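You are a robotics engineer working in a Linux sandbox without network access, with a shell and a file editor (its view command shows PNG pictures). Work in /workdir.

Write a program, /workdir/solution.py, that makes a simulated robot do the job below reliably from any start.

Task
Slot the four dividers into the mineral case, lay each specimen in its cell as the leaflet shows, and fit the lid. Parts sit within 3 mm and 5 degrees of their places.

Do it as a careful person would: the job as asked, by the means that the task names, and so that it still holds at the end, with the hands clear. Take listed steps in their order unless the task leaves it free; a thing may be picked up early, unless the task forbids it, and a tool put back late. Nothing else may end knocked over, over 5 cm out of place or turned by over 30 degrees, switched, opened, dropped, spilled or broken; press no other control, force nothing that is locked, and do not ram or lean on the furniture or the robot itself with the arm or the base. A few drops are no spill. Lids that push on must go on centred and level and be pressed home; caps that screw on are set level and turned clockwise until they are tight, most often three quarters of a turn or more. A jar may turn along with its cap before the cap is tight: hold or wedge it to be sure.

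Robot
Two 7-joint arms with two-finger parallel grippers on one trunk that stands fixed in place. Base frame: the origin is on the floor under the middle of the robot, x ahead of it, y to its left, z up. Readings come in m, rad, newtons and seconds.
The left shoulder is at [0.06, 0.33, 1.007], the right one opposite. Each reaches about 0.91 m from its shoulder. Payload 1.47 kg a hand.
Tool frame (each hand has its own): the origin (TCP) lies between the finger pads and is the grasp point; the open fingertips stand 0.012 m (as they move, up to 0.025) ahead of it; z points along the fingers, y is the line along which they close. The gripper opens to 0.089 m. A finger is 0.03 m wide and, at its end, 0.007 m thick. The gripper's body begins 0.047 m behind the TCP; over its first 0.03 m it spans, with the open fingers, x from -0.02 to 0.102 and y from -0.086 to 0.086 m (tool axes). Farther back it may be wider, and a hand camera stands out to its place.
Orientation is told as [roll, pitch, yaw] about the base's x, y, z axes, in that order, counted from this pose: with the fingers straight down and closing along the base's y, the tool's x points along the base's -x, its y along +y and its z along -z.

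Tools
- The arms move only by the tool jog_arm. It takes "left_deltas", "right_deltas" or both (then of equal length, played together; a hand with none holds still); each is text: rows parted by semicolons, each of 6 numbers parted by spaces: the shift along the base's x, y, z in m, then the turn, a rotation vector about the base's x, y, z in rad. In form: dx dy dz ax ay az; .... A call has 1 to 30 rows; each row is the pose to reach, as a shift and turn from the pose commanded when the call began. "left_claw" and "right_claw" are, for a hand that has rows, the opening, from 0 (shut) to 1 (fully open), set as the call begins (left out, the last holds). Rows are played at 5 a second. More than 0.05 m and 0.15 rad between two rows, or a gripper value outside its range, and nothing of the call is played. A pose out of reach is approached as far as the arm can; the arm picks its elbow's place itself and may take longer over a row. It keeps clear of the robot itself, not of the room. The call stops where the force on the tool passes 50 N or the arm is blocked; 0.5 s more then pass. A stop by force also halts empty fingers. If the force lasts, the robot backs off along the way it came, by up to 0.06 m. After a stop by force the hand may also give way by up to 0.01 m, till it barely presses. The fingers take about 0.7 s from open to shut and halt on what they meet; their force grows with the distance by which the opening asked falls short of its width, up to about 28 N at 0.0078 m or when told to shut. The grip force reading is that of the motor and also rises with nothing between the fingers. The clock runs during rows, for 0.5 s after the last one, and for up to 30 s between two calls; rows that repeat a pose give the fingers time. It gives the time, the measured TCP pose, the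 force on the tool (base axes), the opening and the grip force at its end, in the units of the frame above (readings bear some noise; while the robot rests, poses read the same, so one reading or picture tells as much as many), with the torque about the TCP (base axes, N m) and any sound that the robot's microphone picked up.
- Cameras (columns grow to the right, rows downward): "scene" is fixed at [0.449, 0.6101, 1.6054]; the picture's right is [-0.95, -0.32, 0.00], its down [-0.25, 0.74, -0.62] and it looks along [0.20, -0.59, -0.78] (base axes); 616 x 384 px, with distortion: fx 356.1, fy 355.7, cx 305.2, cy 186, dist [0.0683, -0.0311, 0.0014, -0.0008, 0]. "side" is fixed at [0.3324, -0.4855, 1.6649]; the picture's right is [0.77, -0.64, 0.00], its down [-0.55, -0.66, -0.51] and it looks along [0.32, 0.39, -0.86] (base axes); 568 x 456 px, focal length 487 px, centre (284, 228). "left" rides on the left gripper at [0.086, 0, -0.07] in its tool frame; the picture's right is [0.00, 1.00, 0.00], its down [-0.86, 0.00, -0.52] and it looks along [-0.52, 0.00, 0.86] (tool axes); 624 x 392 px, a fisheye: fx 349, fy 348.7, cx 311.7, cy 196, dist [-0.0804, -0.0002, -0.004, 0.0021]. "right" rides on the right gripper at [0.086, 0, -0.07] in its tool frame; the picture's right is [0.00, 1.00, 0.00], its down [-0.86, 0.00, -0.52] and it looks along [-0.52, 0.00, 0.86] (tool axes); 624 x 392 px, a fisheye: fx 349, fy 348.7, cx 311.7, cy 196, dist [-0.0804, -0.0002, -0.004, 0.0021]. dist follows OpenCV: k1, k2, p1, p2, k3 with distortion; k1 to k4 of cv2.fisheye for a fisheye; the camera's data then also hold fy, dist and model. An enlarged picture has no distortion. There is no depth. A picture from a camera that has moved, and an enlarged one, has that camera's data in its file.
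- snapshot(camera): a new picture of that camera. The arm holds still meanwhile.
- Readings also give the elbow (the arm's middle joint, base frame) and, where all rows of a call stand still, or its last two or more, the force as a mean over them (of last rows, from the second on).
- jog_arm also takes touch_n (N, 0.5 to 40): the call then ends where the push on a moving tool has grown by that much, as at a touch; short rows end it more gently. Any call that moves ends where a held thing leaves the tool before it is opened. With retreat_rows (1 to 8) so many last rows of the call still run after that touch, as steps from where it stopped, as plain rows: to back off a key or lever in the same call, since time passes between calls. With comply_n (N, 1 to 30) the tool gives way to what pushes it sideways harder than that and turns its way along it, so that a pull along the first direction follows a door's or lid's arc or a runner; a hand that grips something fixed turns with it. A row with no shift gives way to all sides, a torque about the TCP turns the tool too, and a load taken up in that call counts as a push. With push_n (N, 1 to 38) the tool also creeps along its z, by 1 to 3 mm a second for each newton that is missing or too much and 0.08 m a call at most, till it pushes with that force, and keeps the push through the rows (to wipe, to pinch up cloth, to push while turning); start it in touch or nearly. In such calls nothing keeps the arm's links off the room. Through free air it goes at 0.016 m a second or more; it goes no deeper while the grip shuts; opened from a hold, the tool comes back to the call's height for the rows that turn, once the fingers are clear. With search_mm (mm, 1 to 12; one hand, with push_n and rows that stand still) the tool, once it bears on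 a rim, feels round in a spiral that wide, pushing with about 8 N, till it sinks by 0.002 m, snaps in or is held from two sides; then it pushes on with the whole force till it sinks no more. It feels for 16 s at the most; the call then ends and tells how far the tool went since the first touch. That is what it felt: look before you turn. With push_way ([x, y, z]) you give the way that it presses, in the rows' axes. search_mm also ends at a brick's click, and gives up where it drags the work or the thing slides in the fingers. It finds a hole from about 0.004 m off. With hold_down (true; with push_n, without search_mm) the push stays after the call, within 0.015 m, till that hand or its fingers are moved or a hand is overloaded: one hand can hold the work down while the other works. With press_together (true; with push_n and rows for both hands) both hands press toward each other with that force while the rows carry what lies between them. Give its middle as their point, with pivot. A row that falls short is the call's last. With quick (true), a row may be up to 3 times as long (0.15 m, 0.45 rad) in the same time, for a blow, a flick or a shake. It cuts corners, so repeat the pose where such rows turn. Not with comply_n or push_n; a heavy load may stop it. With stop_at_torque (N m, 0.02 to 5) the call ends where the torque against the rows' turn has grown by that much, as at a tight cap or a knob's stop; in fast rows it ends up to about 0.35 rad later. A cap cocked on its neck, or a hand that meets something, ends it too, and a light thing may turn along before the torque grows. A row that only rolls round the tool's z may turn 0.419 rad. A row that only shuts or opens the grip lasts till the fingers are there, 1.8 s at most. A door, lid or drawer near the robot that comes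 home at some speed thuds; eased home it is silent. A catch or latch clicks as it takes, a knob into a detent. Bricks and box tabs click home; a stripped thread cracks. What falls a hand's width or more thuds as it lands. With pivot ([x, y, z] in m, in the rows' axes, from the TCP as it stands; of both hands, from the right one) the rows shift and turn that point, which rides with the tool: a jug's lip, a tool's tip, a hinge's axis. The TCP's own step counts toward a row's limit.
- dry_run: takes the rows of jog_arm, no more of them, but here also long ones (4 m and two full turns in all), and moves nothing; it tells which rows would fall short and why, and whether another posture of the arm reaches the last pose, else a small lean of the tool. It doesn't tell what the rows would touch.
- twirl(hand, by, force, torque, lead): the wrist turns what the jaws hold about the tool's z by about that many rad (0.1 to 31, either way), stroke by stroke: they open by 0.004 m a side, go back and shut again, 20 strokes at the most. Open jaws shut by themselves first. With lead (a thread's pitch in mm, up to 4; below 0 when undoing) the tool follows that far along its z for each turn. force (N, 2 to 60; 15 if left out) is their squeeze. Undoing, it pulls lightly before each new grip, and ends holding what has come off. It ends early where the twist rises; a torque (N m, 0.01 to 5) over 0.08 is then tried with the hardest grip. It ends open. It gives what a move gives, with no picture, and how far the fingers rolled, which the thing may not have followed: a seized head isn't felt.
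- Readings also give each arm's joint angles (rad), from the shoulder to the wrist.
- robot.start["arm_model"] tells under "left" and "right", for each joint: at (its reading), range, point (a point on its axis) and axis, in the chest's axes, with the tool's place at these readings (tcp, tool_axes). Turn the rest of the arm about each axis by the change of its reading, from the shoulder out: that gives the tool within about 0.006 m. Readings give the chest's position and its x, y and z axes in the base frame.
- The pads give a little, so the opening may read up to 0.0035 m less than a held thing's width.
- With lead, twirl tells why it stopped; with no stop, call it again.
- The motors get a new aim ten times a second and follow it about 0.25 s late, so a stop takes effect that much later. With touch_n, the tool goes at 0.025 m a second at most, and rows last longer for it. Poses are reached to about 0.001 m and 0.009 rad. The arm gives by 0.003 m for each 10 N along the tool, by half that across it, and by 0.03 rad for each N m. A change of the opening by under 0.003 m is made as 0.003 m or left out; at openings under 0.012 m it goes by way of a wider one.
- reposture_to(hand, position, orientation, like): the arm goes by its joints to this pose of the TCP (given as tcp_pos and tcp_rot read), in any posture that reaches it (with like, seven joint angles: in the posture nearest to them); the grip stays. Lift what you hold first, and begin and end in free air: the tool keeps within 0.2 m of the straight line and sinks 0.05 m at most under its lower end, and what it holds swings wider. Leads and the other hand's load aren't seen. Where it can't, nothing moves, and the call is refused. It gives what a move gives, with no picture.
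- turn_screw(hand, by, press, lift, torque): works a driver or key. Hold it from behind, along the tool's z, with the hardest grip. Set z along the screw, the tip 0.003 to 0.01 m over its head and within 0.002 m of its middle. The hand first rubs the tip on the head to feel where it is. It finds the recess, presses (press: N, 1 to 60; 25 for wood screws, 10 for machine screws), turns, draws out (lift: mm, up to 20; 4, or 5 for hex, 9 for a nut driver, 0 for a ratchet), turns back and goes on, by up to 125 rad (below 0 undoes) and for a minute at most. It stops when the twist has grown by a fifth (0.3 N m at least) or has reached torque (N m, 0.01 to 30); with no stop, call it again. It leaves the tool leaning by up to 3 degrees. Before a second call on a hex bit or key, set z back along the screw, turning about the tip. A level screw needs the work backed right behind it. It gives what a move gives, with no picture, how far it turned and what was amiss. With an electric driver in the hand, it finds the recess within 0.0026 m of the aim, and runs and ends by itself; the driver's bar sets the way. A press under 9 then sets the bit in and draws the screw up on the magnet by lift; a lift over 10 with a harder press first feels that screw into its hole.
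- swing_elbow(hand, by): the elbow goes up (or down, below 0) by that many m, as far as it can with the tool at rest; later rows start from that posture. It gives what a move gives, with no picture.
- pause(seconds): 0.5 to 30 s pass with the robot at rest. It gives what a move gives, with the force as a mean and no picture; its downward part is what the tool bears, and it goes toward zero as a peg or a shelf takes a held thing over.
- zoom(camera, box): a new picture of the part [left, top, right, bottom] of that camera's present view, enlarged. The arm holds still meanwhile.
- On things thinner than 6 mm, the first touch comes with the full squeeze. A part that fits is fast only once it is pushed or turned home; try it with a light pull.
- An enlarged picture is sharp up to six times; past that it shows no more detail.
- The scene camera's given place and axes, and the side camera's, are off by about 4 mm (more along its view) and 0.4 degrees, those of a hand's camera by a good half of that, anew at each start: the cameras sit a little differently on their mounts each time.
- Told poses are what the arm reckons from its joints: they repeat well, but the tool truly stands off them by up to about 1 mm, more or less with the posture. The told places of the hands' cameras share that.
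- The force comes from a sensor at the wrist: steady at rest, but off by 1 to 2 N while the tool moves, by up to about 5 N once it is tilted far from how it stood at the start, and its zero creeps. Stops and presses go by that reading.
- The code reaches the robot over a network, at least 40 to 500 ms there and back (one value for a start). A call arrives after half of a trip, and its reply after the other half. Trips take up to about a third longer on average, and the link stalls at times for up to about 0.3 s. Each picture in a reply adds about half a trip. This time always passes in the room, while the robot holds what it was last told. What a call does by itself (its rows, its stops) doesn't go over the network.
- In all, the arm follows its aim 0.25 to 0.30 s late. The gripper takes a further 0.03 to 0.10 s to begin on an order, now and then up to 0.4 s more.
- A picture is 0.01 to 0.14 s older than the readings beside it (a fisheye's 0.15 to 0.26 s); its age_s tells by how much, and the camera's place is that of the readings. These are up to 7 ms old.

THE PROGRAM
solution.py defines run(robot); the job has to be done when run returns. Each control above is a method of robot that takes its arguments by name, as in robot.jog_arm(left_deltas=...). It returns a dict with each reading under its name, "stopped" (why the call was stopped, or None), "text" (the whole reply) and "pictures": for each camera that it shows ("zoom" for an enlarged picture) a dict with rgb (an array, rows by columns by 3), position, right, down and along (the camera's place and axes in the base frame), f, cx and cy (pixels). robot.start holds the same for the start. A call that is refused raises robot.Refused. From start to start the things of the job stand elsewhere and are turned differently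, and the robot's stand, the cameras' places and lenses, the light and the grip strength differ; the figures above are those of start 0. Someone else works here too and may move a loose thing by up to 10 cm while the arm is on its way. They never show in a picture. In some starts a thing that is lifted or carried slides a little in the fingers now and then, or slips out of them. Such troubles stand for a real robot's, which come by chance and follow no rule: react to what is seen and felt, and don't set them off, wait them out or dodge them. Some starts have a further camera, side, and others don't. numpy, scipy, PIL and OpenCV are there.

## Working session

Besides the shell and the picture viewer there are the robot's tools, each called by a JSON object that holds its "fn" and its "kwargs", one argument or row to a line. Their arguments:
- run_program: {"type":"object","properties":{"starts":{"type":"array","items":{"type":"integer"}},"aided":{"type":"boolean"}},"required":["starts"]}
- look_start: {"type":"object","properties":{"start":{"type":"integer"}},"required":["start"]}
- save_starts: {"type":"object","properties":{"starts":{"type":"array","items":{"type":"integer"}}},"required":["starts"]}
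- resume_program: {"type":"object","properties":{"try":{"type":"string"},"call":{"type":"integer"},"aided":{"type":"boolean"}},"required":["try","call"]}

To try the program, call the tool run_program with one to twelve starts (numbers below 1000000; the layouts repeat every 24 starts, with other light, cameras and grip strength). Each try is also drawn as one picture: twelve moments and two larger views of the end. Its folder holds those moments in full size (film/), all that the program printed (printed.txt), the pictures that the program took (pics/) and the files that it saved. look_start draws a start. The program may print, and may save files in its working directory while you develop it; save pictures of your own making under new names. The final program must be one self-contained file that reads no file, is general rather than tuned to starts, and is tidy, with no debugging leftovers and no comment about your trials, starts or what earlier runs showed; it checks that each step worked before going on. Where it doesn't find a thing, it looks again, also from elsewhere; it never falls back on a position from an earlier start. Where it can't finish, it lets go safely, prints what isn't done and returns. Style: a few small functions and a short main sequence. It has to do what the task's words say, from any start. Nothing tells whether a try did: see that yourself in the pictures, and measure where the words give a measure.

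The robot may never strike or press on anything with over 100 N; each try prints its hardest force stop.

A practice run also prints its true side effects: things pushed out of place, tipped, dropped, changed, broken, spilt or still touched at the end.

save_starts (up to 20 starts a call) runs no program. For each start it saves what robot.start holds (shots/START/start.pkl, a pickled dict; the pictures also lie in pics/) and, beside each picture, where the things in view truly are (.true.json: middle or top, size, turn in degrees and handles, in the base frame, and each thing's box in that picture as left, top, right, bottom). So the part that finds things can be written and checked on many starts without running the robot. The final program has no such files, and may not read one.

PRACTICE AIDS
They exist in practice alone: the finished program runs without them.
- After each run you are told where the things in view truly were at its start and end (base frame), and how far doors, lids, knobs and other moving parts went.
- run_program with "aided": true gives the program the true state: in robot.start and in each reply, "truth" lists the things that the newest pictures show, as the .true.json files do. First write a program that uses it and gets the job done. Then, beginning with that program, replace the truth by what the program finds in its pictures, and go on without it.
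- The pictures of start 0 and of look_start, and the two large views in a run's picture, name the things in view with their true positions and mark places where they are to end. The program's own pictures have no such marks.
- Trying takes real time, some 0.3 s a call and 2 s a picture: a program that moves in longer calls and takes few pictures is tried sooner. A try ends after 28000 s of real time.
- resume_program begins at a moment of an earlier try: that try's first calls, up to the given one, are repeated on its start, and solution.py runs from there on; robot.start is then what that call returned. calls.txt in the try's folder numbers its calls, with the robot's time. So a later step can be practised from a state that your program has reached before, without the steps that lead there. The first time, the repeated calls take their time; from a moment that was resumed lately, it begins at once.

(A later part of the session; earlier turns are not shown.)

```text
3] w 0.0888 0.1 q567 [0.637, 0.801, 1.358]   
   look 39 amethyst
   t281 r 50 [ 0.5711 -0.3963  0.8268] [ 1.2  -0.09 -0.44] err [-0.4 -0.9  0.2] [ 3. -1. -3.] F [-1.2, 0.4, 0.3] w 0.0888 0.1 q567 [-0.476, 0.944, -0.857]   
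   look 40 amethyst
   t288 r 29 [ 0.5433 -0.3605  0.8335] [-0.46  0.3  -0.02] err [0.  0.4 0. ] [-1. -0. -0.] F [-0.7, 0.2, 0.3] w 0.0888 0.1 q567 [0.075, 0.276, 0.344]   
   look 41 rhodonite
   t295 r 30 [ 0.5668 -0.317   0.8228] [ 1.23 -0.03 -0.55] err [ 0.1  0.  -0.9] [-1. -0.  2.] F [-1.0, 0.4, 0.6] w 0.0888 0.1 q567 [-0.576, 1.011, -0.639]   
   look 42 rhodonite
   t299 r 14 [ 0.556  -0.3335  0.831 ] [ 1.87  0.08 -0.31] err [-0.   0.7 -0.2] [-5. -2. -4.] F [-1.0, 0.2, 0.2] w 0.0888 0.1 q567 [-0.476, 0.723, -1.41]   
   look 43 rhodonite
   t311 r 51 [ 0.5609 -0.3967  0.8267] [-1.54  0.03  0.45] err [ 0.2  0.6 -0.7] [2. 5. 3.] F [-0.5, 0.1, 0.0] w 0.0888 0.1 q567 [0.649, 1.014, 0.82]   
   look 44 rhodonite
   t317 r 24 [ 0.6236 -0.2919  0.8335] [-0.28  0.3   0.02] err [0.7 0.3 0. ] [ 3. -5. -4.] F [-0.7, 0.3, 0.1] w 0.0888 0.1 q567 [0.133, 0.368, 0.253]   
   look 45 obsidian
   t323 r 23 [ 0.6462 -0.3322  0.8227] [-1.39 -0.04  0.55] err [-0.   0.7  0.1] [ 4. -2.  7.] F [-0.7, 0.1, 0.0] w 0.0888 0.1 q567 [0.698, 1.185, 0.817]   
   look 46 obsidian
   t326 r 11 [ 0.6362 -0.3155  0.831 ] [-1.74  0.08  0.31] err [ 0.1  0.2 -0.4] [-0.  4.  0.] F [-0.4, 0.1, 0.0] w 0.0888 0.2 q567 [0.592, 0.876, 1.279]   
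   look 47 obsidian
   t339 r 54 [ 0.6397 -0.2525  0.8267] [ 1.91  0.03 -0.45] err [-0.3 -0.2 -0.5] [ 0. -3. -6.] F [-1.2, 0.2, 0.3] w 0.0888 0.1 q567 [-0.548, 1.077, -1.314]   
   look 48 obsidian
   t346 r 29 [ 0.6128 -0.3586  0.8336] [ 0.13  0.3  -0.02] err [0.4 0.6 0.3] [-3. -3.  4.] F [-0.7, 0.4, 0.2] w 0.0888 0.0 q567 [0.044, 0.353, -0.222]   
   look 49 calcite
   t350 r 19 [ 0.6366 -0.3176  0.8232] [ 0.88 -0.03 -0.55] err [-0.5  0.6 -0.2] [ 5.  1. -6.] F [-1.6, 0.4, 0.4] w 0.0888 0.2 q567 [-0.485, 1.082, -0.401]   
   look 50 calcite
   t355 r 17 [ 0.6251 -0.3335  0.831 ] [ 1.8   0.08 -0.3 ] err [-0.3 -0.2 -0.2] [-3. -2.  0.] F [-1.0, 0.5, 0.3] w 0.0888 0.2 q567 [-0.452, 0.803, -1.398]   
   look 51 calcite
   t367 r 52 [ 0.6295 -0.3966  0.8267] [-1.7   0.02  0.45] err [-0.3  0.4 -0.5] [-3.  2. -4.] F [-0.4, 0.2, -0.1] w 0.0888 0.1 q567 [0.653, 1.1, 1.061]   
   look 52 calcite
   t373 r 23 [ 0.3  -0.62  1.06] [-0.9  0.   0. ] err [ 0.3 -0.5  0.2] [ 5.  2. -1.] F [-0.7, 0.3, 0.2] w 0.0888 0.0 q567 [-0.208, 1.396, 0.218]

start 4: the program ran to its end; ended at 344 s after 120 calls; force stops 0; side effects: none; picture: runs/011_start4/film.png
truly, at the start (base frame, m): mineral case middle [0.674, 0.055, 0.767], turned -90.0 degrees; long divider middle [0.55, 0.32, 0.76], turned -90.0 degrees; short divider middle [0.77, -0.21, 0.76], turned -90.0 degrees; long divider middle [0.59, 0.32, 0.76], turned -90.0 degrees; short divider middle [0.81, -0.21, 0.76], turned -90.0 degrees; jasper specimen middle [0.566, -0.303, 0.759], turned 80.0 degrees; malachite specimen middle [0.665, -0.281, 0.759], turned 93.0 degrees; quartz specimen middle [0.701, -0.209, 0.759], turned -107.0 degrees; sodalite specimen middle [0.736, -0.346, 0.755], turned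 -137.0 degrees; sulphur specimen middle [0.632, -0.135, 0.759], turned -113.0 degrees; amethyst specimen middle [0.666, -0.345, 0.756], turned -124.0 degrees; rhodonite specimen middle [0.563, -0.21, 0.759], turned -104.0 degrees; obsidian specimen middle [0.701, -0.136, 0.759], turned -66.0 degrees; calcite specimen middle [0.724, -0.277, 0.759], turned 127.0 degrees; glazed case lid middle [0.74, 0.417, 0.764], turned 90.0 degrees
truly, at the end (base frame, m): mineral case middle [0.674, 0.055, 0.767], turned -90.0 degrees; long divider middle [0.55, 0.32, 0.76], turned -90.0 degrees; short divider middle [0.77, -0.21, 0.76], turned -90.0 degrees; long divider middle [0.59, 0.32, 0.76], turned -90.0 degrees; short divider middle [0.81, -0.21, 0.76], turned -90.0 degrees; jasper specimen middle [0.566, -0.303, 0.759], turned 80.0 degrees; malachite specimen middle [0.665, -0.281, 0.759], turned 93.0 degrees; quartz specimen middle [0.701, -0.209, 0.759], turned -107.0 degrees; sodalite specimen middle [0.736, -0.346, 0.755], turned -137.0 degrees; sulphur specimen middle [0.632, -0.135, 0.759], turned -113.0 degrees; amethyst specimen middle [0.666, -0.345, 0.756], turned -124.0 degrees; rhodonite specimen middle [0.563, -0.21, 0.759], turned -104.0 degrees; obsidian specimen middle [0.701, -0.136, 0.759], turned -66.0 degrees; calcite specimen middle [0.724, -0.277, 0.759], turned 127.0 degrees; glazed case lid middle [0.74, 0.417, 0.764], turned 90.0 degrees
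 w 0.0888 0.1 q567 [-0.532, 0.885, -1.562]   
   look 39 amethyst
   t252 r 50 [ 0.6655 -0.3792  0.8225] [-1.31  0.01  0.45] err [-0.1  0.3  0.2] [4. 2. 2.] F [0.2, -0.3, 0.5] w 0.0888 0.0 q567 [0.555, 1.119, 0.784]   
   look 40 amethyst
   t258 r 23 [ 0.5433 -0.2155  0.8309] [-0.09  0.29  0.07] err [ 0.6  0.8 -0.1] [ 3.  1. -3.] F [0.1, -0.3, 0.2] w 0.0888 0.0 q567 [-0.01, 0.283, 0.328]   
   look 41 rhodonite
   t263 r 21 [ 0.5728 -0.2495  0.8218] [-1.01 -0.13  0.54] err [ 0.4  0.5 -0.1] [-3. -3.  0.] F [0.4, 0.0, 0.6] w 0.0888 0.0 q567 [0.614, 1.037, 0.578]   
   look 42 rhodonite
   t267 r 17 [ 0.5601 -0.2348  0.8295] [-1.92  0.03  0.32] err [ 0.6 -0.5 -0.1] [-5. -4.  3.] F [0.3, -0.4, 0.2] w 0.0888 0.2 q567 [0.515, 0.74, 1.623]   
   look 43 rhodonite
   t279 r 52 [ 0.5556 -0.1766  0.8255] [ 1.61  0.1  -0.44] err [-0.  -0.5  0.4] [-0.  2. -6.] F [0.3, 0.0, 0.4] w 0.0888 0.0 q567 [-0.611, 1.007, -0.749]   
   look 44 rhodonite
   t285 r 29 [ 0.6817 -0.1428  0.8309] [-0.09  0.29  0.09] err [-0.8  0.7 -0.8] [-4.  2. -1.] F [0.3, -0.3, 0.8] w 0.0888 0.0 q567 [-0.066, 0.513, 0.429]   
   look 45 obsidian
   t291 r 27 [ 0.6903 -0.097   0.8219] [ 1.4   0.16 -0.53] err [ 0.7  0.7 -0.4] [4. 4. 0.] F [0.3, -0.4, 0.2] w 0.0888 0.1 q567 [-0.599, 1.339, -0.667]   
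   look 46 obsidian
   t295 r 16 [ 0.6866 -0.1155  0.8295] [ 2.24  0.18 -0.26] err [0.1 1.3 0.4] [-2.  2. -1.] F [0.3, -0.2, 0.1] w 0.0888 0.0 q567 [-0.593, 1.042, -1.501]   
   look 47 obsidian
   t308 r 56 [ 0.7101 -0.1689  0.8256] [-1.6  -0.13  0.43] err [-0.3 -0.9 -0.4] [ 0.  1. -3.] F [0.3, -0.5, 0.4] w 0.0888 0.1 q567 [0.51, 1.258, 1.504]   
   look 48 obsidian
   t314 r 26 [ 0.7037 -0.2794  0.8309] [-0.21  0.3   0.02] err [ 0.3 -0.1  1.2] [-3. -0.  3.] F [0.4, -0.2, 0.2] w 0.0888 0.0 q567 [0.038, 0.501, 0.264]   
   look 49 calcite
   t320 r 28 [ 0.7215 -0.2365  0.8218] [ 1.36  0.04 -0.55] err [ 0.9  0.7 -0.4] [ 3.  1. -7.] F [0.5, -0.4, 0.2] w 0.0888 0.1 q567 [-0.536, 1.314, -0.855]   
   look 50 calcite
   t325 r 18 [ 0.7138 -0.2541  0.8295] [ 2.33  0.12 -0.29] err [-0.7  1.2 -0.3] [-1.  5.  1.] F [0.7, -0.5, 0.4] w 0.0888 0.0 q567 [-0.553, 1.018, -1.822]   
   look 51 calcite
   t337 r 57 [ 0.7263 -0.3111  0.8255] [-1.61 -0.04  0.45] err [-0.9 -0.3 -0. ] [-4.  0.  0.] F [0.5, -0.4, 0.4] w 0.0888 0.0 q567 [0.557, 1.262, 1.274]   
   look 52 calcite
   t344 r 27 [ 0.3  -0.62  1.06] [-0.9  0.   0. ] err [ 1.  -0.5  0.2] [ 3. -0.  1.] F [0.2, -0.5, 0.3] w 0.0888 0.1 q567 [-0.166, 1.384, 0.176]

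start 5: the program ran to its end; ended at 380 s after 129 calls; force stops 0; side effects: none; picture: runs/011_start5/film.png
truly, at the start (base frame, m): mineral case middle [0.674, 0.055, 0.767], turned -90.0 degrees; long divider middle [0.55, 0.32, 0.76], turned -90.0 degrees; short divider middle [0.77, -0.21, 0.76], turned -90.0 degrees; long divider middle [0.59, 0.32, 0.76], turned -90.0 degrees; short divider middle [0.81, -0.21, 0.76], turned -90.0 degrees; jasper specimen middle [0.659, -0.311, 0.759], turned 31.0 degrees; malachite specimen middle [0.726, -0.278, 0.759], turned 24.0 degrees; quartz specimen middle [0.644, -0.227, 0.759], turned 65.0 degrees; sodalite specimen middle [0.708, -0.139, 0.759], turned -103.0 degrees; sulphur specimen middle [0.632, -0.135, 0.759], turned -113.0 degrees; amethyst specimen middle [0.563, -0.282, 0.759], turned -102.0 degrees; rhodonite specimen middle [0.556, -0.149, 0.759], turned 118.0 degrees; obsidian specimen middle [0.707, -0.209, 0.759], turned -123.0 degrees; calcite specimen middle [0.568, -0.35, 0.754], turned -44.0 degrees; glazed case lid middle [0.73, 0.325, 0.764], turned -90.0 degrees; blue craft board middle [0.685, 0.055, 0.748], turned -90.0 degrees
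truly, at the end (base frame, m): mineral case middle [0.674, 0.055, 0.767], turned -90.0 degrees; long divider middle [0.55, 0.32, 0.76], turned -90.0 degrees; short divider middle [0.77, -0.21, 0.76], turned -90.0 degrees; long divider middle [0.59, 0.32, 0.76], turned -90.0 degrees; short divider middle [0.81, -0.21, 0.76], turned -90.0 degrees; jasper specimen middle [0.659, -0.311, 0.759], turned 31.0 degrees; malachite specimen middle [0.726, -0.278, 0.759], turned 24.0 degrees; quartz specimen middle [0.644, -0.227, 0.759], turned 65.0 degrees; sodalite specimen middle [0.708, -0.139, 0.759], turned -103.0 degrees; sulphur specimen middle [0.632, -0.135, 0.759], turned -113.0 degrees; amethyst specimen middle [0.563, -0.282, 0.759], turned -102.0 degrees; rhodonite specimen middle [0.556, -0.149, 0.759], turned 118.0 degrees; obsidian specimen middle [0.707, -0.209, 0.759], turned -123.0 degrees; calcite specimen middle [0.568, -0.35, 0.754], turned -44.0 degrees; glazed case lid middle [0.73, 0.325, 0.764], turned -90.0 degrees
0.2] w 0.0888 0.1 q567 [0.623, 0.773, 1.353]   
   look 39 amethyst
   t276 r 56 [ 0.559  -0.2477  0.8256] [ 1.97  0.04 -0.45] err [-0.2  0.1 -0.2] [ 3.  7. -4.] F [-0.3, 0.2, 0.1] w 0.0888 0.0 q567 [-0.501, 0.948, -1.309]   
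   look 40 amethyst
   t285 r 33 [ 0.5374 -0.1567  0.8313] [-0.06  0.28  0.1 ] err [-0.2  0.2 -0.2] [0. 5. 1.] F [0.1, 0.5, 0.5] w 0.0888 0.0 q567 [0.073, 0.302, 0.353]   
   look 41 rhodonite
   t292 r 29 [ 0.5426 -0.1102  0.8218] [ 1.57  0.19 -0.52] err [ 0.1 -0.3 -0.5] [ 2. -2. -4.] F [-0.5, 0.4, 0.1] w 0.0888 0.0 q567 [-0.586, 1.04, -0.581]   
   look 42 rhodonite
   t296 r 16 [ 0.5399 -0.1293  0.8295] [ 2.37  0.2  -0.25] err [-1.   0.6  0.3] [-1.  3.  1.] F [-0.4, 0.5, 0.2] w 0.0888 0.1 q567 [-0.496, 0.754, -1.51]   
   look 43 rhodonite
   t309 r 56 [ 0.5673 -0.1817  0.8255] [-1.53 -0.15  0.42] err [-0.4  0.1  0.3] [-7.  2.  9.] F [0.5, 0.4, -0.2] w 0.0888 0.2 q567 [0.644, 1.037, 1.246]   
   look 44 rhodonite
   t318 r 35 [ 0.6869 -0.2117  0.8312] [0.64 0.29 0.06] err [-0.4 -0.4 -0.5] [ 5.  2. -3.] F [0.1, 0.4, 0.2] w 0.0888 0.2 q567 [0.07, 0.485, -0.497]   
   look 45 obsidian
   t326 r 32 [ 0.715  -0.2493  0.8217] [-1.22 -0.1   0.54] err [-0.2 -0.1  0.1] [-2.  2. -4.] F [0.6, 0.6, -0.1] w 0.0888 0.0 q567 [0.67, 1.321, 0.918]   
   look 46 obsidian
   t329 r 13 [ 0.7035 -0.2343  0.8295] [-1.76  0.04  0.31] err [-0.2  0.7  0.1] [-1. -6.  7.] F [0.2, 0.5, 0.0] w 0.0888 0.0 q567 [0.618, 1.011, 1.47]   
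   look 47 obsidian
   t342 r 51 [ 0.7007 -0.1749  0.8255] [ 1.68  0.08 -0.44] err [-0.3 -0.1 -0.1] [ 2. -3. -5.] F [-0.7, 0.3, -0.1] w 0.0888 0.0 q567 [-0.443, 1.208, -1.11]   
   look 48 obsidian
   t348 r 25 [ 0.5479 -0.3484  0.8263] [ 0.3   0.3  -0.01] err [-0.7 -0.2  0.1] [-6. -0.  2.] F [-0.1, 0.4, 0.5] w 0.0888 0.2 q567 [0.058, 0.257, -0.377]   
   look 49 calcite
   t356 r 31 [ 0.5668 -0.3911  0.8167] [-1.47  0.02  0.55] err [ 0.4 -0.3 -0.3] [ 1. -2. -2.] F [0.6, 0.8, 0.1] w 0.0888 0.0 q567 [0.761, 1.096, 0.66]   
   look 50 calcite
   t359 r 13 [ 0.5588 -0.3738  0.8245] [-2.05  0.11  0.3 ] err [-0.7  0.6 -0.6] [-2.  3.  4.] F [0.4, 0.6, 0.3] w 0.0888 0.1 q567 [0.632, 0.77, 1.391]   
   look 51 calcite
   t371 r 49 [ 0.5701 -0.3155  0.8206] [ 1.19 -0.02 -0.45] err [-0.3 -0.6 -0.2] [-1.  2. -4.] F [-0.5, 0.5, -0.1] w 0.0888 0.1 q567 [-0.475, 0.929, -0.681]   
   look 52 calcite
   t380 r 37 [ 0.3  -0.62  1.06] [-0.9  0.   0. ] err [ 0.7 -0.1 -0.5] [-3.  0. -4.] F [-0.1, 0.8, -0.1] w 0.0888 0.1 q567 [-0.225, 1.391, 0.236]

start 6: the program ran to its end; ended at 371 s after 124 calls; force stops 0; side effects: none; picture: runs/011_start6/film.png
truly, at the start (base frame, m): mineral case middle [0.674, 0.055, 0.767], turned -90.0 degrees; long divider middle [0.55, 0.32, 0.76], turned -90.0 degrees; short divider middle [0.77, -0.21, 0.76], turned -90.0 degrees; long divider middle [0.59, 0.32, 0.76], turned -90.0 degrees; short divider middle [0.81, -0.21, 0.76], turned -90.0 degrees; jasper specimen middle [0.674, -0.281, 0.759], turned 104.0 degrees; malachite specimen middle [0.671, -0.356, 0.753], turned 176.0 degrees; quartz specimen middle [0.765, -0.348, 0.755], turned 116.0 degrees; sodalite specimen middle [0.622, -0.354, 0.751], turned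 52.0 degrees; sulphur specimen middle [0.632, -0.135, 0.759], turned -113.0 degrees; amethyst specimen middle [0.563, -0.282, 0.759], turned -102.0 degrees; rhodonite specimen middle [0.556, -0.139, 0.759], turned -138.0 degrees; obsidian specimen middle [0.701, -0.136, 0.759], turned -66.0 degrees; calcite specimen middle [0.571, -0.203, 0.759], turned -24.0 degrees; glazed case lid middle [0.73, 0.325, 0.764], turned -90.0 degrees; blue craft board middle [0.685, 0.055, 0.748], turned -90.0 degrees
truly, at the end (base frame, m): mineral case middle [0.674, 0.055, 0.767], turned -90.0 degrees; long divider middle [0.55, 0.32, 0.76], turned -90.0 degrees; short divider middle [0.77, -0.21, 0.76], turned -90.0 degrees; long divider middle [0.59, 0.32, 0.76], turned -90.0 degrees; short divider middle [0.81, -0.21, 0.76], turned -90.0 degrees; jasper specimen middle [0.674, -0.281, 0.759], turned 104.0 degrees; malachite specimen middle [0.671, -0.356, 0.753], turned 176.0 degrees; quartz specimen middle [0.765, -0.348, 0.755], turned 116.0 degrees; sodalite specimen middle [0.622, -0.354, 0.751], turned 52.0 degrees; sulphur specimen middle [0.632, -0.135, 0.759], turned -113.0 degrees; amethyst specimen middle [0.563, -0.282, 0.759], turned -102.0 degrees; rhodonite specimen middle [0.556, -0.139, 0.759], turned -138.0 degrees; obsidian specimen middle [0.701, -0.136, 0.759], turned -66.0 degrees; calcite specimen middle [0.571, -0.203, 0.759], turned -24.0 degrees; glazed case lid middle [0.73, 0.325, 0.764], turned -90.0 degrees
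w 0.0887 0.0 q567 [0.531, 0.733, 1.459]   
   look 39 amethyst
   t276 r 56 [ 0.5591 -0.2478  0.8257] [ 1.94  0.04 -0.45] err [-0.6 -0.4  0.1] [-1.  4. -8.] F [-0.5, -1.0, -0.9] w 0.0887 0.1 q567 [-0.614, 0.998, -1.203]   
   look 40 amethyst
   t284 r 34 [ 0.5373 -0.1471  0.8312] [-0.11  0.28  0.11] err [ 0.2 -0.7 -0.4] [-6. -4. -1.] F [0.0, 0.0, 0.1] w 0.0887 0.0 q567 [-0.084, 0.293, 0.543]   
   look 41 rhodonite
   t290 r 21 [ 0.5712 -0.177   0.8219] [-1.01 -0.2   0.51] err [ 0.6 -0.1  0.1] [ 0. -0.  2.] F [-0.1, 0.6, 0.6] w 0.0887 0.0 q567 [0.555, 1.035, 0.761]   
   look 42 rhodonite
   t293 r 13 [ 0.5572 -0.1642  0.8296] [-1.56 -0.01  0.32] err [-0.4  0.3 -0. ] [-0.  6. -0.] F [-0.4, 0.0, 0.5] w 0.0887 0.0 q567 [0.454, 0.75, 1.454]   
   look 43 rhodonite
   t305 r 49 [ 0.544  -0.1067  0.8257] [ 1.7   0.16 -0.42] err [-0.5 -0.4 -0.3] [ 2. -6. -2.] F [-0.4, -0.7, -0.9] w 0.0887 0.1 q567 [-0.661, 1.033, -0.689]   
   look 44 rhodonite
   t311 r 25 [ 0.6816 -0.1418  0.8313] [0.3  0.29 0.09] err [ 0.6 -0.5  0.7] [0. 0. 3.] F [0.3, -0.4, 0.1] w 0.0887 0.0 q567 [-0.194, 0.52, 0.12]   
   look 45 obsidian
   t317 r 24 [ 0.7137 -0.1747  0.822 ] [-0.84 -0.16  0.53] err [ 0.5 -0.1 -0.3] [ 2. -1.  2.] F [0.4, 0.5, 0.6] w 0.0887 0.1 q567 [0.358, 1.278, 0.789]   
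   look 46 obsidian
   t321 r 18 [ 0.6998 -0.1612  0.8297] [-1.87  0.01  0.32] err [ 0.3 -0.5 -0.6] [ 0.  8. -1.] F [-0.1, 0.6, 0.6] w 0.0887 0.1 q567 [0.398, 0.991, 1.824]   
   look 47 obsidian
   t334 r 51 [ 0.6915 -0.1029  0.8257] [ 1.57  0.13 -0.43] err [-0.3 -0.3 -1.4] [ 2.  1. -0.] F [-0.2, -0.7, -0.9] w 0.0887 0.0 q567 [-0.625, 1.299, -0.845]   
   look 48 obsidian
   t340 r 29 [ 0.5515 -0.2085  0.8312] [-0.11  0.29  0.07] err [0.3 0.5 0.3] [-0. -3. -1.] F [0.1, -0.7, 0.0] w 0.0887 0.1 q567 [-0.084, 0.288, 0.415]   
   look 49 calcite
   t346 r 22 [ 0.5813 -0.2426  0.8219] [-1.14 -0.13  0.53] err [-0.  -0.6 -0.6] [-3.  5.  6.] F [-0.1, 0.6, 1.1] w 0.0887 0.0 q567 [0.546, 1.033, 0.773]   
   look 50 calcite
   t349 r 12 [ 0.5693 -0.2282  0.8296] [-1.57  0.02  0.32] err [ 0.5 -0.2  0.1] [ 1.  3. -1.] F [0.1, 0.1, 0.7] w 0.0887 0.0 q567 [0.449, 0.738, 1.34]   
   look 51 calcite
   t361 r 48 [ 0.5631 -0.1695  0.8257] [ 1.58  0.11 -0.44] err [0.  0.3 0.5] [ 1. -0.  1.] F [-0.6, -0.9, -1.1] w 0.0887 0.0 q567 [-0.656, 1.033, -0.693]   
   look 52 calcite
   t371 r 42 [ 0.3  -0.62  1.06] [-0.9  0.   0. ] err [ 0.4  0.  -1. ] [-2.  5.  4.] F [-0.2, -0.3, -0.1] w 0.0887 0.2 q567 [-0.112, 1.374, 0.12]

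start 7: the program ran to its end; ended at 347 s after 123 calls; force stops 0; side effects: none; picture: runs/011_start7/film.png
truly, at the start (base frame, m): mineral case middle [0.675, -0.045, 0.767], turned -90.0 degrees; long divider middle [0.55, 0.22, 0.76], turned -90.0 degrees; short divider middle [0.77, -0.31, 0.76], turned -90.0 degrees; long divider middle [0.59, 0.22, 0.76], turned -90.0 degrees; short divider middle [0.81, -0.31, 0.76], turned -90.0 degrees; jasper specimen middle [0.716, -0.398, 0.759], turned -115.0 degrees; malachite specimen middle [0.564, -0.235, 0.759], turned -63.0 degrees; quartz specimen middle [0.701, -0.309, 0.759], turned -107.0 degrees; sodalite specimen middle [0.782, -0.445, 0.756], turned 29.0 degrees; sulphur specimen middle [0.724, -0.239, 0.759], turned 164.0 degrees; amethyst specimen middle [0.573, -0.412, 0.759], turned 172.0 degrees; rhodonite specimen middle [0.563, -0.31, 0.759], turned -104.0 degrees; obsidian specimen middle [0.641, -0.453, 0.751], turned 84.0 degrees; calcite specimen middle [0.667, -0.369, 0.759], turned 94.0 degrees; glazed case lid middle [0.754, 0.28, 0.764], turned 8.0 degrees; blue craft board middle [0.685, -0.045, 0.748], turned -90.0 degrees
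truly, at the end (base frame, m): mineral case middle [0.675, -0.045, 0.767], turned -90.0 degrees; long divider middle [0.55, 0.22, 0.76], turned -90.0 degrees; short divider middle [0.77, -0.31, 0.76], turned -90.0 degrees; long divider middle [0.59, 0.22, 0.76], turned -90.0 degrees; short divider middle [0.81, -0.31, 0.76], turned -90.0 degrees; jasper specimen middle [0.716, -0.398, 0.759], turned -115.0 degrees; malachite specimen middle [0.564, -0.235, 0.759], turned -63.0 degrees; quartz specimen middle [0.701, -0.309, 0.759], turned -107.0 degrees; sodalite specimen middle [0.782, -0.445, 0.756], turned 29.0 degrees; sulphur specimen middle [0.724, -0.239, 0.759], turned 164.0 degrees; amethyst specimen middle [0.573, -0.412, 0.759], turned 172.0 degrees; rhodonite specimen middle [0.563, -0.31, 0.759], turned -104.0 degrees; obsidian specimen middle [0.641, -0.453, 0.751], turned 84.0 degrees; calcite specimen middle [0.667, -0.369, 0.759], turned 94.0 degrees; glazed case lid middle [0.754, 0.28, 0.764], turned 8.0 degrees
5] w 0.0888 0.2 q567 [-0.571, 0.763, -1.642]   
   look 39 amethyst
   t255 r 59 [ 0.5667 -0.4462  0.8252] [-2.06  0.07  0.44] err [-0.3  0.6  0. ] [-3.  0.  6.] F [-0.4, 0.2, 0.7] w 0.0888 0.0 q567 [0.592, 0.993, 1.285]   
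   look 40 amethyst
   t264 r 35 [ 0.5434 -0.3103  0.8312] [0.19 0.3  0.01] err [-1.4  0.2  0.4] [-2. -2.  2.] F [-0.4, 0.0, 0.5] w 0.0888 0.0 q567 [-0.051, 0.265, -0.113]   
   look 41 rhodonite
   t270 r 27 [ 0.5653 -0.3512  0.8214] [-1.29 -0.02  0.55] err [-0.  -0.7 -0.1] [-4.  3.  2.] F [-0.4, 0.2, 0.5] w 0.0888 0.1 q567 [0.597, 1.021, 0.661]   
   look 42 rhodonite
   t273 r 15 [ 0.5555 -0.3346  0.8292] [-2.03  0.09  0.3 ] err [-0.2  0.   0.8] [-0. -6. -1.] F [-0.3, 0.3, 0.4] w 0.0888 0.1 q567 [0.503, 0.714, 1.538]   
   look 43 rhodonite
   t285 r 51 [ 0.5621 -0.2751  0.8252] [ 1.41  0.02 -0.45] err [0.3 0.3 0.9] [ 4. -5. -6.] F [-0.2, 0.1, 0.1] w 0.0888 0.1 q567 [-0.627, 0.988, -0.719]   
   look 44 rhodonite
   t290 r 23 [ 0.6219 -0.4479  0.8231] [ 0.16  0.29 -0.06] err [-1.  -0.7  0.2] [-4.  3.  9.] F [0.0, 0.1, 0.2] w 0.0888 0.1 q567 [-0.08, 0.363, -0.319]   
   look 45 obsidian
   t296 r 29 [ 0.6335 -0.4935  0.8134] [-1.41  0.11  0.54] err [-0.4 -0.1 -0.2] [ 0. -1. -3.] F [-0.4, 0.1, 0.5] w 0.0888 0.1 q567 [0.571, 1.119, 0.649]   
   look 46 obsidian
   t300 r 17 [ 0.6275 -0.4749  0.8212] [-2.36  0.16  0.27] err [-0.5 -0.3 -0.5] [0. 2. 3.] F [-0.4, 0.0, 0.5] w 0.0888 0.0 q567 [0.541, 0.848, 1.655]   
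   look 47 obsidian
   t312 r 52 [ 0.6486 -0.419   0.8172] [ 1.19 -0.09 -0.44] err [-0.6  0.2 -0.1] [ 0. -1.  2.] F [-0.3, 0.1, 0.2] w 0.0888 0.1 q567 [-0.597, 1.091, -0.857]   
   look 48 obsidian
   t318 r 27 [ 0.6474 -0.3682  0.8312] [-0.28  0.3  -0.02] err [-0.6  0.2  0.3] [-1.  0.  1.] F [-0.1, 0.2, 0.1] w 0.0888 0.1 q567 [-0.079, 0.401, 0.271]   
   look 49 calcite
   t324 r 24 [ 0.6649 -0.4102  0.8214] [-1.44  0.04  0.55] err [-0.4  0.1 -1.1] [ 2. -3.  4.] F [-0.2, 0.0, 0.7] w 0.0888 0.0 q567 [0.489, 1.134, 0.876]   
   look 50 calcite
   t327 r 13 [ 0.6574 -0.3929  0.8292] [-1.96  0.12  0.29] err [-0.5 -0.2  0.9] [-4. -1. -4.] F [-0.1, 0.1, 0.4] w 0.0888 0.1 q567 [0.422, 0.848, 1.489]   
   look 51 calcite
   t338 r 49 [ 0.6697 -0.3342  0.8252] [ 1.31 -0.03 -0.45] err [-0.7  0.   0.1] [-1.  4.  3.] F [0.1, 0.1, 0.1] w 0.0888 0.0 q567 [-0.656, 1.166, -0.827]   
   look 52 calcite
   t347 r 39 [ 0.3  -0.62  1.06] [-0.9  0.   0. ] err [0.3 0.7 0.6] [-4. -1. -3.] F [-0.2, 0.2, 0.3] w 0.0888 0.0 q567 [-0.084, 1.368, 0.103]

start 8: the program ran to its end; ended at 341 s after 122 calls; force stops 0; side effects: none; picture: runs/011_start8/film.png
truly, at the start (base frame, m): mineral case middle [0.675, 0.005, 0.767], turned -90.0 degrees; long divider middle [0.55, 0.27, 0.76], turned -90.0 degrees; short divider middle [0.77, -0.26, 0.76], turned -90.0 degrees; long divider middle [0.59, 0.27, 0.76], turned -90.0 degrees; short divider middle [0.81, -0.26, 0.76], turned -90.0 degrees; jasper specimen middle [0.564, -0.395, 0.756], turned 114.0 degrees; malachite specimen middle [0.675, -0.404, 0.751], turned -38.0 degrees; quartz specimen middle [0.787, -0.397, 0.754], turned 171.0 degrees; sodalite specimen middle [0.726, -0.272, 0.759], turned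 -158.0 degrees; sulphur specimen middle [0.563, -0.195, 0.759], turned -142.0 degrees; amethyst specimen middle [0.732, -0.22, 0.759], turned -172.0 degrees; rhodonite specimen middle [0.563, -0.26, 0.759], turned -104.0 degrees; obsidian specimen middle [0.676, -0.19, 0.759], turned 118.0 degrees; calcite specimen middle [0.71, -0.341, 0.759], turned 159.0 degrees; glazed case lid middle [0.735, 0.343, 0.764], turned -172.0 degrees; blue craft board middle [0.685, 0.005, 0.748], turned -90.0 degrees
truly, at the end (base frame, m): mineral case middle [0.675, 0.005, 0.767], turned -90.0 degrees; long divider middle [0.55, 0.27, 0.76], turned -90.0 degrees; short divider middle [0.77, -0.26, 0.76], turned -90.0 degrees; long divider middle [0.59, 0.27, 0.76], turned -90.0 degrees; short divider middle [0.81, -0.26, 0.76], turned -90.0 degrees; jasper specimen middle [0.564, -0.395, 0.756], turned 114.0 degrees; malachite specimen middle [0.675, -0.404, 0.751], turned -38.0 degrees; quartz specimen middle [0.787, -0.397, 0.754], turned 171.0 degrees; sodalite specimen middle [0.726, -0.272, 0.759], turned -158.0 degrees; sulphur specimen middle [0.563, -0.195, 0.759], turned -142.0 degrees; amethyst specimen middle [0.732, -0.22, 0.759], turned -172.0 degrees; rhodonite specimen middle [0.563, -0.26, 0.759], turned -104.0 degrees; obsidian specimen middle [0.676, -0.19, 0.759], turned 118.0 degrees; calcite specimen middle [0.71, -0.341, 0.759], turned 159.0 degrees; glazed case lid middle [0.735, 0.343, 0.764], turned -172.0 degrees
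9 0.0 q567 [-0.841, 1.159, -1.382]   
   look 39 amethyst
   t250 r 53 [ 0.7371 -0.2542  0.8256] [-1.55 -0.07  0.44] err [-1.2  0.1 -1.1] [-0. -4.  2.] F [-0.5, 0.0, 0.3] w 0.0889 0.0 q567 [0.195, 1.236, 1.463]   
   look 40 amethyst
   t256 r 23 [ 0.543  -0.264   0.8312] [-0.35  0.3   0.04] err [ 0.3  0.  -0.3] [-0.  3. -4.] F [-0.4, -0.2, 0.2] w 0.0889 0.2 q567 [-0.178, 0.284, 0.621]   
   look 41 rhodonite
   t262 r 30 [ 0.5583 -0.2193  0.8219] [ 1.35  0.08 -0.54] err [-0.1  0.6 -0.5] [-3.  1.  2.] F [-0.6, 0.1, -0.4] w 0.0889 0.1 q567 [-0.85, 1.175, -0.403]   
   look 42 rhodonite
   t266 r 18 [ 0.5513 -0.2374  0.8296] [ 2.34  0.14 -0.28] err [0.6 0.3 0.1] [ 2. -1. -5.] F [-0.6, -0.2, 0.2] w 0.0889 0.1 q567 [-0.757, 0.84, -1.501]   
   look 43 rhodonite
   t280 r 59 [ 0.5669 -0.2943  0.8256] [-1.75 -0.06  0.45] err [ 0.2  0.5 -0.1] [ 1. -2.  2.] F [-0.2, -0.2, -0.3] w 0.0889 0.0 q567 [0.412, 0.909, 1.388]   
   look 44 rhodonite
   t285 r 26 [ 0.6564 -0.1957  0.8312] [-0.26  0.29  0.07] err [ 0.2 -0.7 -0. ] [ 4.  6. -9.] F [-0.6, -0.4, 0.0] w 0.0889 0.1 q567 [-0.309, 0.469, 0.7]   
   look 45 obsidian
   t290 r 21 [ 0.6854 -0.2301  0.8218] [-1.15 -0.12  0.54] err [ 0.4  0.7 -0.3] [-5. -5.  3.] F [-0.4, -0.3, 0.3] w 0.0889 0.0 q567 [0.237, 1.129, 1.033]   
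   look 46 obsidian
   t293 r 12 [ 0.6735 -0.2154  0.8296] [-1.6   0.03  0.31] err [-0.1  0.7  0. ] [ 3. -5. -1.] F [-0.6, 0.1, -0.4] w 0.0889 0.2 q567 [0.208, 0.848, 1.553]   
   look 47 obsidian
   t305 r 51 [ 0.6685 -0.1562  0.8256] [ 1.82  0.1  -0.44] err [-0.2  0.2 -0.1] [ 1. -2. -0.] F [-0.5, -0.1, 0.0] w 0.0889 0.0 q567 [-0.838, 1.293, -1.009]   
   look 48 obsidian
   t310 r 25 [ 0.6899 -0.3399  0.8313] [ 0.41  0.3  -0.01] err [-0.1  0.8 -0.4] [-7.  0.  7.] F [-0.5, 0.1, 0.1] w 0.0889 0.0 q567 [-0.45, 0.518, -0.129]   
   look 49 calcite
   t317 r 27 [ 0.7103 -0.382   0.8219] [-1.05  0.01  0.55] err [0.3 1.1 0. ] [ 4.  2. -9.] F [-0.4, -0.3, 0.0] w 0.0889 0.0 q567 [0.22, 1.182, 0.73]   
   look 50 calcite
   t320 r 16 [ 0.7014 -0.365   0.8296] [-1.89  0.11  0.3 ] err [ 0.4 -0.5  0.3] [3. 4. 4.] F [-0.4, -0.4, -0.1] w 0.0889 0.0 q567 [0.248, 0.911, 1.595]   
   look 51 calcite
   t332 r 49 [ 0.7112 -0.3064  0.8256] [ 1.36 -0.01 -0.45] err [ 0.3 -0.3 -0.7] [-1. -2. -2.] F [-0.4, -0.4, 0.1] w 0.0889 0.2 q567 [-0.777, 1.304, -0.843]   
   look 52 calcite
   t341 r 39 [ 0.3  -0.62  1.06] [-0.9  0.   0. ] err [-0.7  0.5 -0.1] [1. 5. 6.] F [-0.3, -0.5, 0.0] w 0.0889 0.0 q567 [-0.014, 1.37, 0.026]

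start 9: the program ran to its end; ended at 362 s after 123 calls; force stops 0; side effects: none; picture: runs/011_start9/film.png
truly, at the start (base frame, m): mineral case middle [0.674, 0.055, 0.767], turned -90.0 degrees; long divider middle [0.55, 0.32, 0.76], turned -90.0 degrees; short divider middle [0.77, -0.21, 0.76], turned -90.0 degrees; long divider middle [0.59, 0.32, 0.76], turned -90.0 degrees; short divider middle [0.81, -0.21, 0.76], turned -90.0 degrees; jasper specimen middle [0.569, -0.209, 0.759], turned 154.0 degrees; malachite specimen middle [0.564, -0.135, 0.759], turned -63.0 degrees; quartz specimen middle [0.692, -0.199, 0.759], turned -84.0 degrees; sodalite specimen middle [0.701, -0.283, 0.759], turned -113.0 degrees; sulphur specimen middle [0.668, -0.137, 0.759], turned -69.0 degrees; amethyst specimen middle [0.717, -0.353, 0.751], turned 33.0 degrees; rhodonite specimen middle [0.58, -0.266, 0.759], turned 103.0 degrees; obsidian specimen middle [0.622, -0.345, 0.756], turned 19.0 degrees; calcite specimen middle [0.63, -0.277, 0.759], turned -90.0 degrees; glazed case lid middle [0.73, 0.325, 0.764], turned -90.0 degrees; blue craft board middle [0.685, 0.055, 0.748], turned -90.0 degrees
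truly, at the end (base frame, m): mineral case middle [0.674, 0.055, 0.767], turned -90.0 degrees; long divider middle [0.55, 0.32, 0.76], turned -90.0 degrees; short divider middle [0.77, -0.21, 0.76], turned -90.0 degrees; long divider middle [0.59, 0.32, 0.76], turned -90.0 degrees; short divider middle [0.81, -0.21, 0.76], turned -90.0 degrees; jasper specimen middle [0.569, -0.209, 0.759], turned 154.0 degrees; malachite specimen middle [0.564, -0.135, 0.759], turned -63.0 degrees; quartz specimen middle [0.692, -0.199, 0.759], turned -84.0 degrees; sodalite specimen middle [0.701, -0.283, 0.759], turned -113.0 degrees; sulphur specimen middle [0.668, -0.137, 0.759], turned -69.0 degrees; amethyst specimen middle [0.717, -0.353, 0.751], turned 33.0 degrees; rhodonite specimen middle [0.58, -0.266, 0.759], turned 103.0 degrees; obsidian specimen middle [0.622, -0.345, 0.756], turned 19.0 degrees; calcite specimen middle [0.63, -0.277, 0.759], turned -90.0 degrees; glazed case lid middle [0.73, 0.325, 0.764], turned -90.0 degrees
0888 0.0 q567 [-0.187, 0.897, -1.868]   
   look 39 amethyst
   t269 r 54 [ 0.7158 -0.3873  0.8176] [-1.6   0.02  0.45] err [-0.6  0.3 -0.3] [-5. -2.  0.] F [-0.6, 1.3, -0.5] w 0.0888 0.0 q567 [0.846, 1.332, 1.016]   
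   look 40 amethyst
   t276 r 28 [ 0.5599 -0.2685  0.8311] [0.1  0.3  0.04] err [ 0.1 -0.2 -0.3] [ 1.  3. -3.] F [-0.2, 1.1, -1.0] w 0.0888 0.1 q567 [0.265, 0.305, -0.175]   
   look 41 rhodonite
   t281 r 24 [ 0.5758 -0.2255  0.8219] [ 1.3   0.07 -0.55] err [0.2 0.  0.3] [-0. -4.  3.] F [0.2, -0.7, -0.5] w 0.0888 0.1 q567 [-0.379, 0.955, -0.672]   
   look 42 rhodonite
   t285 r 14 [ 0.5692 -0.2433  0.8295] [ 1.99  0.14 -0.29] err [ 0.3  0.3 -0.1] [-1.  3.  2.] F [0.4, 0.2, -0.7] w 0.0888 0.1 q567 [-0.325, 0.705, -1.473]   
   look 43 rhodonite
   t296 r 49 [ 0.5845 -0.3     0.8256] [-1.3  -0.05  0.45] err [-0.3  0.1  0.4] [-5. -0.  2.] F [-0.6, 1.0, 0.3] w 0.0888 0.2 q567 [0.796, 1.11, 0.695]   
   look 44 rhodonite
   t301 r 20 [ 0.6016 -0.3452  0.8281] [-0.43  0.3  -0.01] err [ 0.9  0.3 -0.2] [1. 6. 2.] F [-0.3, 1.0, -0.9] w 0.0888 0.1 q567 [0.468, 0.382, 0.061]   
   look 45 obsidian
   t307 r 25 [ 0.6243 -0.3046  0.819 ] [ 0.88 -0.01 -0.55] err [ 0.2  0.4 -0.3] [-2. -3.  1.] F [0.5, -1.0, -0.2] w 0.0888 0.0 q567 [-0.216, 0.979, -0.534]   
   look 46 obsidian
   t312 r 20 [ 0.6143 -0.3211  0.8266] [ 2.03  0.09 -0.3 ] err [-0.5  0.5  0.1] [ 2.  6. -1.] F [0.3, 0.0, -0.2] w 0.0888 0.0 q567 [-0.234, 0.74, -1.744]   
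   look 47 obsidian
   t324 r 49 [ 0.6218 -0.3792  0.8226] [-1.25  0.01  0.45] err [-0.7  0.2 -0.4] [-4. -2.  4.] F [-0.3, 1.1, -0.5] w 0.0888 0.0 q567 [0.836, 1.173, 0.513]   
   look 48 obsidian
   t330 r 29 [ 0.6096 -0.278   0.8311] [0.51 0.3  0.03] err [0.8 0.2 0.4] [ 5.  4. -3.] F [-0.6, 1.5, -0.6] w 0.0888 0.0 q567 [0.342, 0.38, -0.663]   
   look 49 calcite
   t337 r 29 [ 0.6345 -0.3174  0.8219] [-1.09 -0.05  0.55] err [-0.4  0.3 -0.4] [-3.  4.  2.] F [-0.4, 1.2, 0.1] w 0.0888 0.1 q567 [0.864, 1.258, 0.452]   
   look 50 calcite
   t341 r 14 [ 0.6244 -0.3015  0.8295] [-1.77  0.07  0.31] err [ 0.7 -0.6 -0.4] [ 2. -0.  0.] F [-0.2, 0.8, -0.4] w 0.0888 0.0 q567 [0.812, 0.955, 1.192]   
   look 51 calcite
   t352 r 48 [ 0.6273 -0.2428  0.8256] [ 1.42  0.04 -0.45] err [-0.3 -0.4  0.6] [ 1.  4. -2.] F [0.0, -0.5, -0.4] w 0.0888 0.0 q567 [-0.253, 0.977, -0.974]   
   look 52 calcite
   t362 r 40 [ 0.3  -0.62  1.06] [-0.9  0.   0. ] err [ 0.6  0.  -0.4] [-3. -5.  4.] F [-0.1, 0.1, 0.1] w 0.0888 0.0 q567 [-0.365, 1.436, 0.361]

start 10: the program ran to its end; ended at 354 s after 121 calls; force stops 0; side effects: none; picture: runs/011_start10/film.png
truly, at the start (base frame, m): mineral case middle [0.674, 0.005, 0.767], turned -90.0 degrees; long divider middle [0.55, 0.27, 0.76], turned -90.0 degrees; short divider middle [0.77, -0.26, 0.76], turned -90.0 degrees; long divider middle [0.59, 0.27, 0.76], turned -90.0 degrees; short divider middle [0.81, -0.26, 0.76], turned -90.0 degrees; jasper specimen middle [0.636, -0.403, 0.751], turned 3.0 degrees; malachite specimen middle [0.647, -0.324, 0.759], turned -79.0 degrees; quartz specimen middle [0.726, -0.31, 0.759], turned -97.0 degrees; sodalite specimen middle [0.721, -0.399, 0.754], turned 131.0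 degrees; sulphur specimen middle [0.691, -0.237, 0.759], turned 4.0 degrees; amethyst specimen middle [0.56, -0.403, 0.752], turned 121.0 degrees; rhodonite specimen middle [0.563, -0.26, 0.759], turned -104.0 degrees; obsidian specimen middle [0.701, -0.186, 0.759], turned -66.0 degrees; calcite specimen middle [0.632, -0.26, 0.759], turned -107.0 degrees; glazed case lid middle [0.728, 0.331, 0.764], turned -173.0 degrees; blue craft board middle [0.685, 0.005, 0.748], turned -90.0 degrees
truly, at the end (base frame, m): mineral case middle [0.674, 0.005, 0.767], turned -90.0 degrees; long divider middle [0.55, 0.27, 0.76], turned -90.0 degrees; short divider middle [0.77, -0.26, 0.76], turned -90.0 degrees; long divider middle [0.59, 0.27, 0.76], turned -90.0 degrees; short divider middle [0.81, -0.26, 0.76], turned -90.0 degrees; jasper specimen middle [0.636, -0.403, 0.751], turned 3.0 degrees; malachite specimen middle [0.647, -0.324, 0.759], turned -79.0 degrees; quartz specimen middle [0.726, -0.31, 0.759], turned -97.0 degrees; sodalite specimen middle [0.721, -0.399, 0.754], turned 131.0 degrees; sulphur specimen middle [0.691, -0.237, 0.759], turned 4.0 degrees; amethyst specimen middle [0.56, -0.403, 0.752], turned 121.0 degrees; rhodonite specimen middle [0.563, -0.26, 0.759], turned -104.0 degrees; obsidian specimen middle [0.701, -0.186, 0.759], turned -66.0 degrees; calcite specimen middle [0.632, -0.26, 0.759], turned -107.0 degrees; glazed case lid middle [0.728, 0.331, 0.764], turned -173.0 degrees
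0889 0.0 q567 [0.918, 0.908, 1.033]   
   look 39 amethyst
   t264 r 47 [ 0.5656 -0.3691  0.8183] [ 1.08 -0.07 -0.45] err [-0.1 -0.6 -0.6] [ 3. -4.  1.] F [-0.3, 0.0, 0.1] w 0.0889 0.0 q567 [-0.169, 0.838, -0.883]   
   look 40 amethyst
   t268 r 16 [ 0.5428 -0.2618  0.8309] [0.55 0.3  0.04] err [ 0.5  0.8 -0.3] [2. 2. 5.] F [-0.3, -0.1, 0.1] w 0.0889 0.1 q567 [0.279, 0.286, -0.62]   
   look 41 rhodonite
   t274 r 27 [ 0.5698 -0.3     0.8217] [-0.9  -0.08  0.54] err [ 0.  -0.9  0.3] [ 3.  1. -4.] F [-0.8, -0.1, -0.1] w 0.0889 0.0 q567 [0.923, 1.227, 0.19]   
   look 42 rhodonite
   t280 r 20 [ 0.5579 -0.2847  0.8293] [-2.06  0.06  0.31] err [ 0.4  0.  -0.3] [-4. -4.  5.] F [-0.4, 0.1, -0.1] w 0.0889 0.1 q567 [0.857, 0.894, 1.435]   
   look 43 rhodonite
   t292 r 52 [ 0.5587 -0.2259  0.8253] [ 1.44  0.06 -0.45] err [-0.2 -0.5 -0.2] [ 4. -2.  0.] F [-0.5, 0.1, 0.1] w 0.0889 0.1 q567 [-0.265, 0.871, -0.904]   
   look 44 rhodonite
   t298 r 27 [ 0.6816 -0.1908  0.831 ] [-0.03  0.29  0.07] err [ 0.7 -0.3 -0.5] [ 1. -2.  4.] F [-0.3, 0.2, 0.4] w 0.0889 0.0 q567 [0.503, 0.543, -0.086]   
   look 45 obsidian
   t305 r 29 [ 0.6923 -0.146   0.8215] [ 1.61  0.12 -0.54] err [-0.1  0.4 -0.5] [ 4. -3. -7.] F [-0.3, -0.4, -0.2] w 0.0889 0.1 q567 [-0.173, 1.199, -1.096]   
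   look 46 obsidian
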